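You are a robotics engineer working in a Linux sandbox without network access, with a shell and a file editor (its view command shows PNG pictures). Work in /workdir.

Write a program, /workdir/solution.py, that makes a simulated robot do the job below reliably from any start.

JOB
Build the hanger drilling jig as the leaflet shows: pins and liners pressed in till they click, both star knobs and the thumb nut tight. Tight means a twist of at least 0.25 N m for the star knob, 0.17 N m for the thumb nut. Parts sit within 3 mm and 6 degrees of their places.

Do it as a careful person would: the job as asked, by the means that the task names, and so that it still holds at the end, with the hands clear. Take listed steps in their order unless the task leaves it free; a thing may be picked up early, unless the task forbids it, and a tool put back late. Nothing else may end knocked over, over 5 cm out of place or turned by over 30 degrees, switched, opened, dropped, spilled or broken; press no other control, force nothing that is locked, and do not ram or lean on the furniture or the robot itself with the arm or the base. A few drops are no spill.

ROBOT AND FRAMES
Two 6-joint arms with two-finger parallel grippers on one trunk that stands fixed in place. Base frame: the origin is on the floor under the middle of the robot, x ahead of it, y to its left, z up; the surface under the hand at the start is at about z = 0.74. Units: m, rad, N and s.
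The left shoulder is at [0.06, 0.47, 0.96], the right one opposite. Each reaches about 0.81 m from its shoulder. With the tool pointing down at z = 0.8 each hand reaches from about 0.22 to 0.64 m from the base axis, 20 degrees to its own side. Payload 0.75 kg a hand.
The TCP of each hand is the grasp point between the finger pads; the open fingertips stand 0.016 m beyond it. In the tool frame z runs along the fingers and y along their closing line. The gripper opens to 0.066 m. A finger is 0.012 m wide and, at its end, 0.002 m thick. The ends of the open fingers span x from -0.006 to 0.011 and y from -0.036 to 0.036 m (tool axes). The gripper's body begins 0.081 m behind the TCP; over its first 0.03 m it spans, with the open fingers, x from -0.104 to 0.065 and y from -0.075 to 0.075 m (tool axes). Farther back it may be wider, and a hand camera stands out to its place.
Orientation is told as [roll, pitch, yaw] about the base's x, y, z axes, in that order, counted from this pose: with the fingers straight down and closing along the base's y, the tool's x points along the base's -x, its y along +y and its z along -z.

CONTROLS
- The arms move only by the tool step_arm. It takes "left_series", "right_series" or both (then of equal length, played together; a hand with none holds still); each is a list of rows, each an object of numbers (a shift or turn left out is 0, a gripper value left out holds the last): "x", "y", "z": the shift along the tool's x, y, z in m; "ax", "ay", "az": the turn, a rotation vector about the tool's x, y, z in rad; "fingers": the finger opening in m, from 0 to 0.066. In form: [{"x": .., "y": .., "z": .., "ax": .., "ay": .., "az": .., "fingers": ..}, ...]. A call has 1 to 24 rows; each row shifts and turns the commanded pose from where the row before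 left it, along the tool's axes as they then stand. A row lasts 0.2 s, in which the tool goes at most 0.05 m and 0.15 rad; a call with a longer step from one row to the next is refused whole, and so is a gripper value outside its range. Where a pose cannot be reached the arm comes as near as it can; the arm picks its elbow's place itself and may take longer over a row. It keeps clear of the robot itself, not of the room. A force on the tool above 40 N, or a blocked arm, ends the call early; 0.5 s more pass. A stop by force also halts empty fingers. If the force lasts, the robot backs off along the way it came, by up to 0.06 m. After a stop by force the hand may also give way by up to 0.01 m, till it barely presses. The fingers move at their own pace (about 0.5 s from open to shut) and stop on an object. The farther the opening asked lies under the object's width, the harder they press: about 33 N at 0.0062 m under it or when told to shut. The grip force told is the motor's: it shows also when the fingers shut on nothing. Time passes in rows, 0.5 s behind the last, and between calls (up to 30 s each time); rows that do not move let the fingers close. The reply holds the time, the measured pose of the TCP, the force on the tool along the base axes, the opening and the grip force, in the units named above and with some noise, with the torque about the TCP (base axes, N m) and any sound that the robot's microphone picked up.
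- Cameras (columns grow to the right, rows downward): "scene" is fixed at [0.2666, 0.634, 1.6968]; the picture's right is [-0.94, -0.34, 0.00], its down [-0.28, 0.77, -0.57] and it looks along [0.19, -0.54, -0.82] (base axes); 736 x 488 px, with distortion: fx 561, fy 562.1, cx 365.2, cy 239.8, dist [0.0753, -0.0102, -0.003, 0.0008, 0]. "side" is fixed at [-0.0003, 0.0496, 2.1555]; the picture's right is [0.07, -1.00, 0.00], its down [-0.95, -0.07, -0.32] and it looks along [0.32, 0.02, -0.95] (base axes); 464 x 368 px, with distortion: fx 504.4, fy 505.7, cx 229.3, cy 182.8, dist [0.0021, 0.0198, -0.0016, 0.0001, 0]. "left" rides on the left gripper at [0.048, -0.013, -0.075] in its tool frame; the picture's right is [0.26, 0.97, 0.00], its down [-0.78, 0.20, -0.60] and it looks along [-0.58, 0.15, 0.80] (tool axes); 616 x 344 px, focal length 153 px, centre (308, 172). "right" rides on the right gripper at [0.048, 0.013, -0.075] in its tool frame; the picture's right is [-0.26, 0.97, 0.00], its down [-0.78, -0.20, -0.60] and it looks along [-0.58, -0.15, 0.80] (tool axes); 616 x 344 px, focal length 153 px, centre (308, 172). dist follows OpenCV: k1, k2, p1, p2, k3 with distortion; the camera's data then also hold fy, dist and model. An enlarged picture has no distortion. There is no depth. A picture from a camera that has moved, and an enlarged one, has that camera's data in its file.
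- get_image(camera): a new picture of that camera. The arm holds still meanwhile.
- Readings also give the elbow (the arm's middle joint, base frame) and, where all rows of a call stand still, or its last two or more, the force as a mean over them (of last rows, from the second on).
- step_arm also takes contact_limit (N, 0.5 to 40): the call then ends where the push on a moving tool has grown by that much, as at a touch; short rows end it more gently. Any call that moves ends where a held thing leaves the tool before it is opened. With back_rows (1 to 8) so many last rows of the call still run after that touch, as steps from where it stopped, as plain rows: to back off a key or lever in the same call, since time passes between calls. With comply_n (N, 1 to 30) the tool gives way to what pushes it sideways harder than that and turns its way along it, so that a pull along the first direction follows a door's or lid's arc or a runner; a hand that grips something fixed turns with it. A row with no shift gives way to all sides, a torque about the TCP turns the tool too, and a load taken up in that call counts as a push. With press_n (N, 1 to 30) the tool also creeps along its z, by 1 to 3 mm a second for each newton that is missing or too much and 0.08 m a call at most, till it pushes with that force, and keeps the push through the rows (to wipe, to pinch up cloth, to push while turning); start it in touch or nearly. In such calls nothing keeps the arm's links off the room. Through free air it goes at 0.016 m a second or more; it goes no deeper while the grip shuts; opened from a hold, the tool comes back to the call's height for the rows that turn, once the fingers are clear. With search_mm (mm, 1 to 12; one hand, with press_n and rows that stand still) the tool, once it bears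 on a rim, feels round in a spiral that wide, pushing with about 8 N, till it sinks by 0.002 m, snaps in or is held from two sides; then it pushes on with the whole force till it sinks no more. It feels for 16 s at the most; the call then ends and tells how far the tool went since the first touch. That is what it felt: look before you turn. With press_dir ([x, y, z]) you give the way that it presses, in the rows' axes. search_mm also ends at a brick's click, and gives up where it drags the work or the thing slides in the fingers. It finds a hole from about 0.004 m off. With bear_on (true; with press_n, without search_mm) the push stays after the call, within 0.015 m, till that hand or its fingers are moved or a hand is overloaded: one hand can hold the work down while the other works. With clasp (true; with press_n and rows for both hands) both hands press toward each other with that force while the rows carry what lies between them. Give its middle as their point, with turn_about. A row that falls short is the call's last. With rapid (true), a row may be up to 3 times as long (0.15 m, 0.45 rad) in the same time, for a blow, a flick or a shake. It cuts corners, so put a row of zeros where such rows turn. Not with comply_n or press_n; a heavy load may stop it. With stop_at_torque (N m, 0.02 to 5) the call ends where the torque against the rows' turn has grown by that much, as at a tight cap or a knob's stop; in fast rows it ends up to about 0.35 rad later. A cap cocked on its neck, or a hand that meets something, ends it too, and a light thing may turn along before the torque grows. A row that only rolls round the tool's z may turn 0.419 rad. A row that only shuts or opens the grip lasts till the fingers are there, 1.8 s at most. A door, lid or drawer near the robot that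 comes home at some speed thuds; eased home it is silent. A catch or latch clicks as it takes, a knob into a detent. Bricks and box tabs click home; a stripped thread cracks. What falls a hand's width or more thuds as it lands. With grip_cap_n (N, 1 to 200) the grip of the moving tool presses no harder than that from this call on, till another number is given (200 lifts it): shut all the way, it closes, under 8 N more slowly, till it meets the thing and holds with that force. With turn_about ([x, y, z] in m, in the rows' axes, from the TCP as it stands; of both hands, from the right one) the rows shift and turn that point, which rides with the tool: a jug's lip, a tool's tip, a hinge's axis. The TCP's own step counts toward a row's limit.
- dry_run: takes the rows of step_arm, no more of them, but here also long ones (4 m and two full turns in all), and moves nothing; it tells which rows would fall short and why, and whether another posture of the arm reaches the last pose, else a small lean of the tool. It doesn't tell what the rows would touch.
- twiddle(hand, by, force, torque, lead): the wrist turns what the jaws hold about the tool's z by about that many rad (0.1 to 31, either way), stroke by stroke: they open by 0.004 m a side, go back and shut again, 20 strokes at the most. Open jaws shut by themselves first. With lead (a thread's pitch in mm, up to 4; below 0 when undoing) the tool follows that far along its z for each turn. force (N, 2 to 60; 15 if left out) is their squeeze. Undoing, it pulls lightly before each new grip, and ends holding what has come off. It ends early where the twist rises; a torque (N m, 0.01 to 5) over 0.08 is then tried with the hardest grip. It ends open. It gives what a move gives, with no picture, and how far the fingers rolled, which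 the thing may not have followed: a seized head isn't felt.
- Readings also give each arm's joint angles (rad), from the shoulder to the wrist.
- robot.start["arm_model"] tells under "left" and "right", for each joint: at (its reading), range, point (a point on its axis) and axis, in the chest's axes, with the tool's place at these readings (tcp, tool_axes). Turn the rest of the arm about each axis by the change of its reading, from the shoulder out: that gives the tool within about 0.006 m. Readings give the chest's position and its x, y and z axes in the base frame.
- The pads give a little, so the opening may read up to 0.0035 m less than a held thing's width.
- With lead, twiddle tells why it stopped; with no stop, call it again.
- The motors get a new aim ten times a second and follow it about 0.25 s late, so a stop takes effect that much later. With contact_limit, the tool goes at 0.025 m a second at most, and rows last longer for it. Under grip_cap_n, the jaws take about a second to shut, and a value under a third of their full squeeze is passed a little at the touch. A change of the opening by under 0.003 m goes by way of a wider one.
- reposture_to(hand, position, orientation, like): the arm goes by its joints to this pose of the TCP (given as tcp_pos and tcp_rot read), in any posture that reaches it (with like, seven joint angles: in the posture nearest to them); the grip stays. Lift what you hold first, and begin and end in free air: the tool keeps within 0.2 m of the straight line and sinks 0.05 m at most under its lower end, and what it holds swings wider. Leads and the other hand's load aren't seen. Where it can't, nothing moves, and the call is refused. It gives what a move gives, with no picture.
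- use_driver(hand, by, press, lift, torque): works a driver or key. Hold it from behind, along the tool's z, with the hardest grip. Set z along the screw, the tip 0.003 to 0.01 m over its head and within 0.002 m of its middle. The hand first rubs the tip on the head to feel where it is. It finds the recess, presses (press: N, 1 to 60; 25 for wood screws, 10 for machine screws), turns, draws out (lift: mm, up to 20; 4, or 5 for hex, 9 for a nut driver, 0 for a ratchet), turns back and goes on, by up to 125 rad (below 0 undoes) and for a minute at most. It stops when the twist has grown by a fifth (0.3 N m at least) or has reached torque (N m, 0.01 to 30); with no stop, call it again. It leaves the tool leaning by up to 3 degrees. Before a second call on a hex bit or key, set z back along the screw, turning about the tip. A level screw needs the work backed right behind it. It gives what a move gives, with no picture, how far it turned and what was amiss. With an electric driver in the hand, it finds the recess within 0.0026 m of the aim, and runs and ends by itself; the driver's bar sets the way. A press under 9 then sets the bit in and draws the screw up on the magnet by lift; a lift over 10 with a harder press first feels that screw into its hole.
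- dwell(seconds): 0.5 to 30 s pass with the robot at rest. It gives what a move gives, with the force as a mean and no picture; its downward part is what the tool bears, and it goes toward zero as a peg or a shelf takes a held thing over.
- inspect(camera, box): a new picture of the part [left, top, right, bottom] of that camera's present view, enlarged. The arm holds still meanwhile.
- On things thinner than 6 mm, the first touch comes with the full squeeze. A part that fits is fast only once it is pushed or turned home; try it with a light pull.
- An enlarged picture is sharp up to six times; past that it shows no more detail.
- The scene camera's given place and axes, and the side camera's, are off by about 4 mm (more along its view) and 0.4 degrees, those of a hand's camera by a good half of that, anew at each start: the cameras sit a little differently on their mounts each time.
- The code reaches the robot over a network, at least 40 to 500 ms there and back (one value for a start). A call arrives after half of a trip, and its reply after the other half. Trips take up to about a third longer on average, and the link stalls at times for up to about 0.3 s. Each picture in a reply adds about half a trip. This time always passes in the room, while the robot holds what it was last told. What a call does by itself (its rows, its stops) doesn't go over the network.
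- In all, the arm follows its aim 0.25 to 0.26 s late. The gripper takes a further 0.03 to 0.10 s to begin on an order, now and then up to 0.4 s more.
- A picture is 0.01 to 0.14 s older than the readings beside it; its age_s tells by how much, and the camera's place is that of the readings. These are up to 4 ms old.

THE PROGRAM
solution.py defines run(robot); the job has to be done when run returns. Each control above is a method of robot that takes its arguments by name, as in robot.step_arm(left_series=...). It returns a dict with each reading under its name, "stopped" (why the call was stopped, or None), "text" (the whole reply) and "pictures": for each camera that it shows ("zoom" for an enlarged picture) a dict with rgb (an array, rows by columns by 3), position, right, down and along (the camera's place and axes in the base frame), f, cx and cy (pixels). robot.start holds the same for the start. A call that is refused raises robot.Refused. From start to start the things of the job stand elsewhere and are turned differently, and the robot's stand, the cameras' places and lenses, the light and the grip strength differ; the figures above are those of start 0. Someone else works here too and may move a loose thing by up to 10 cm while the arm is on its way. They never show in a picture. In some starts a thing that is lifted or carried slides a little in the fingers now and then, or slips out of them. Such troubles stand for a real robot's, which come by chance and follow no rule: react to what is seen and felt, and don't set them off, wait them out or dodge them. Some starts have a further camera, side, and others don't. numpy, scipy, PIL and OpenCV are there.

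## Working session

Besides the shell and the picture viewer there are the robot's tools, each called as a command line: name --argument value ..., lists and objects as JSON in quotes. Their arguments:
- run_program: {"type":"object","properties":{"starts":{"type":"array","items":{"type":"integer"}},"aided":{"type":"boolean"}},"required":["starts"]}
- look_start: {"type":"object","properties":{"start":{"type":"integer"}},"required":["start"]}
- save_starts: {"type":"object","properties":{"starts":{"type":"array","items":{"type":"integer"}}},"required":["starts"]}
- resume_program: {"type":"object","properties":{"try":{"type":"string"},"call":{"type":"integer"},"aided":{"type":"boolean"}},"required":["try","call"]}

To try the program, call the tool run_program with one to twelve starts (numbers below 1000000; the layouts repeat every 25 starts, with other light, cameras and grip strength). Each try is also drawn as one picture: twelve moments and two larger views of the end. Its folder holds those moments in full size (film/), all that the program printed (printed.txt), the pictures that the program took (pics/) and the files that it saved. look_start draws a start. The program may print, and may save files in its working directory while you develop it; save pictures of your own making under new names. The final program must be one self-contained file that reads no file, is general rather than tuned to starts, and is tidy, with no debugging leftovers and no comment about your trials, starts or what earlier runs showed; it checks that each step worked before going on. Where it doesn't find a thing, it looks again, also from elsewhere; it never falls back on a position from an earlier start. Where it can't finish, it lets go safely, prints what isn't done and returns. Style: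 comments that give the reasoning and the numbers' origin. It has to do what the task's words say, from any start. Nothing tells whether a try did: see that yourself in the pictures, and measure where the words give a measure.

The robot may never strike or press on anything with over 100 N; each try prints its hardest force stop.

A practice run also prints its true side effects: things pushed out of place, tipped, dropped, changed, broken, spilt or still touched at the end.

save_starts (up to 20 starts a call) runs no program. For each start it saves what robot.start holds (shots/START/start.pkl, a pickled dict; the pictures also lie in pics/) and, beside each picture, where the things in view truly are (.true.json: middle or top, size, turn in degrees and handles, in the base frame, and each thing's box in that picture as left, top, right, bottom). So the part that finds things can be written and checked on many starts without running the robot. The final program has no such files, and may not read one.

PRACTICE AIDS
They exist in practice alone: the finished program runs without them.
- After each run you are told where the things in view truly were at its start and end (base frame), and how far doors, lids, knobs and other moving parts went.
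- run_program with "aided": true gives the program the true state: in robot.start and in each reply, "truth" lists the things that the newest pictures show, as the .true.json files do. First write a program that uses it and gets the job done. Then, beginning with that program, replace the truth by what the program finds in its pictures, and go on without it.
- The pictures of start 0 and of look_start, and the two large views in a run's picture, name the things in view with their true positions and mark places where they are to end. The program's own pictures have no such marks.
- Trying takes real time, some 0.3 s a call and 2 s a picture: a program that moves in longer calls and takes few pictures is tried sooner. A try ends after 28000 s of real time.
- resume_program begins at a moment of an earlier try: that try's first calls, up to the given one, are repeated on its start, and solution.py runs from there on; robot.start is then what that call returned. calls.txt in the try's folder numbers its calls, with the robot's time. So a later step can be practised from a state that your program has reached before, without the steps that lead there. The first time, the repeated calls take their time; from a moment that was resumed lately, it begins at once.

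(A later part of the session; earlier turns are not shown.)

View /workdir/pics/last.png

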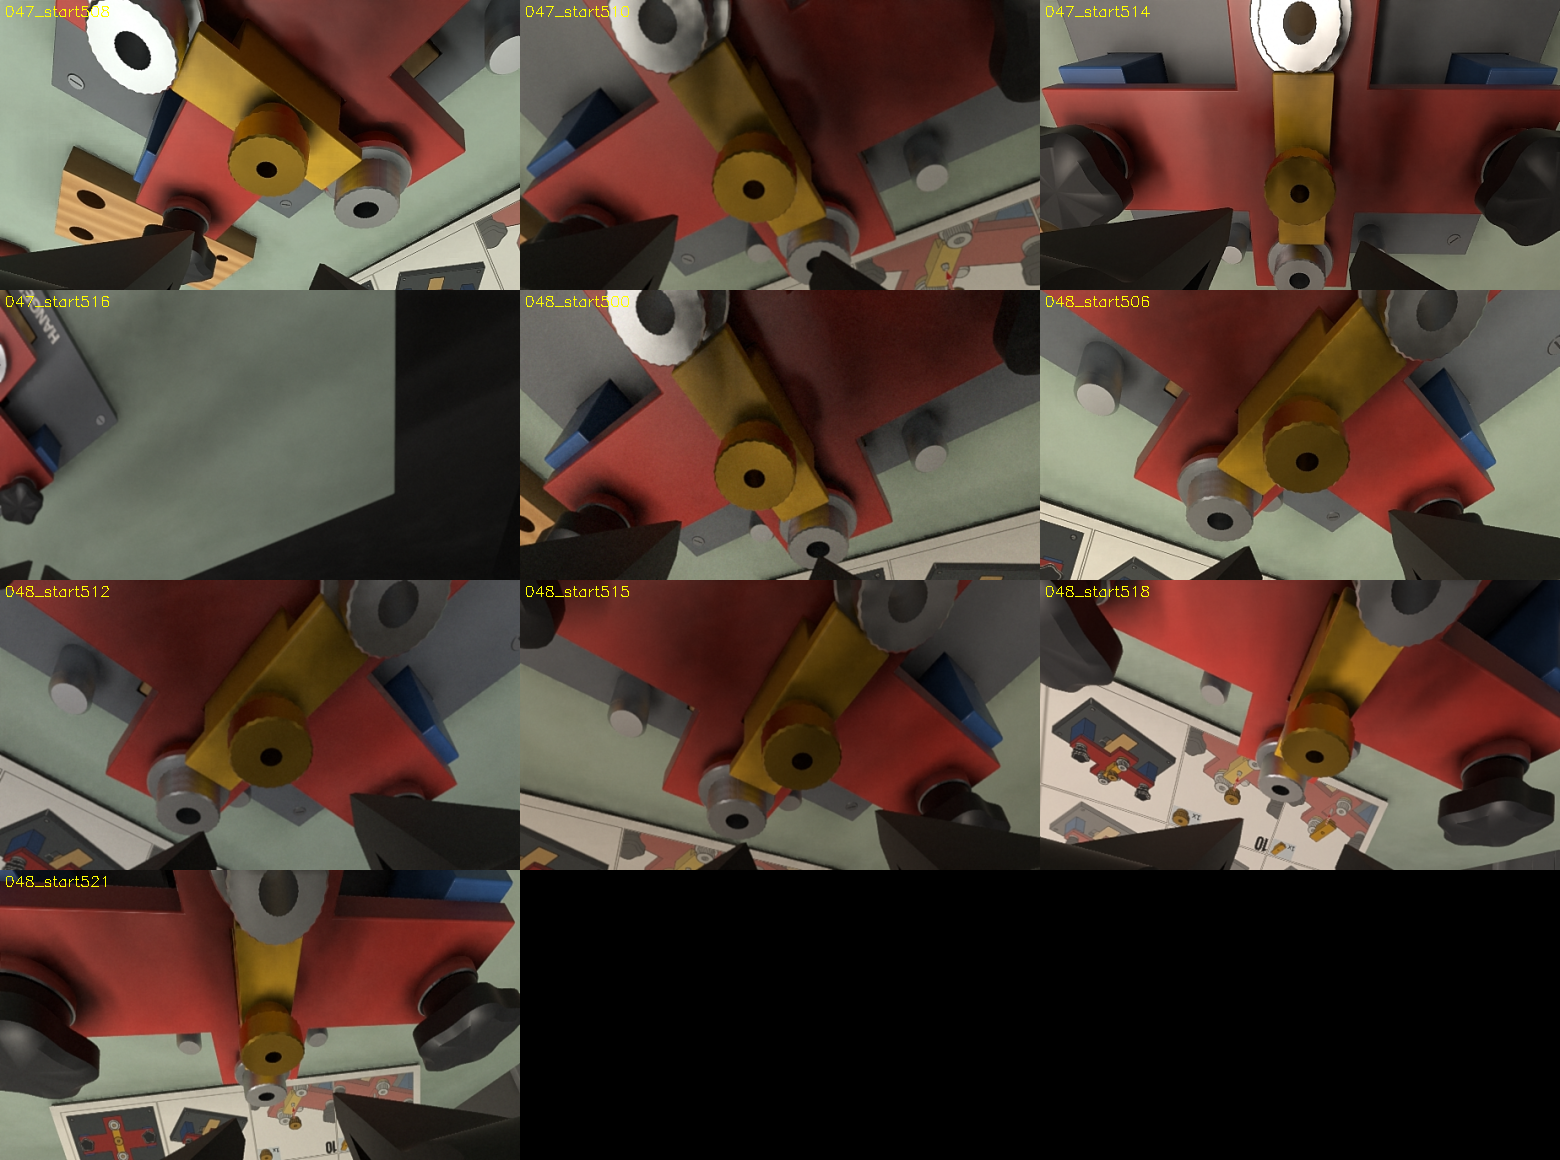

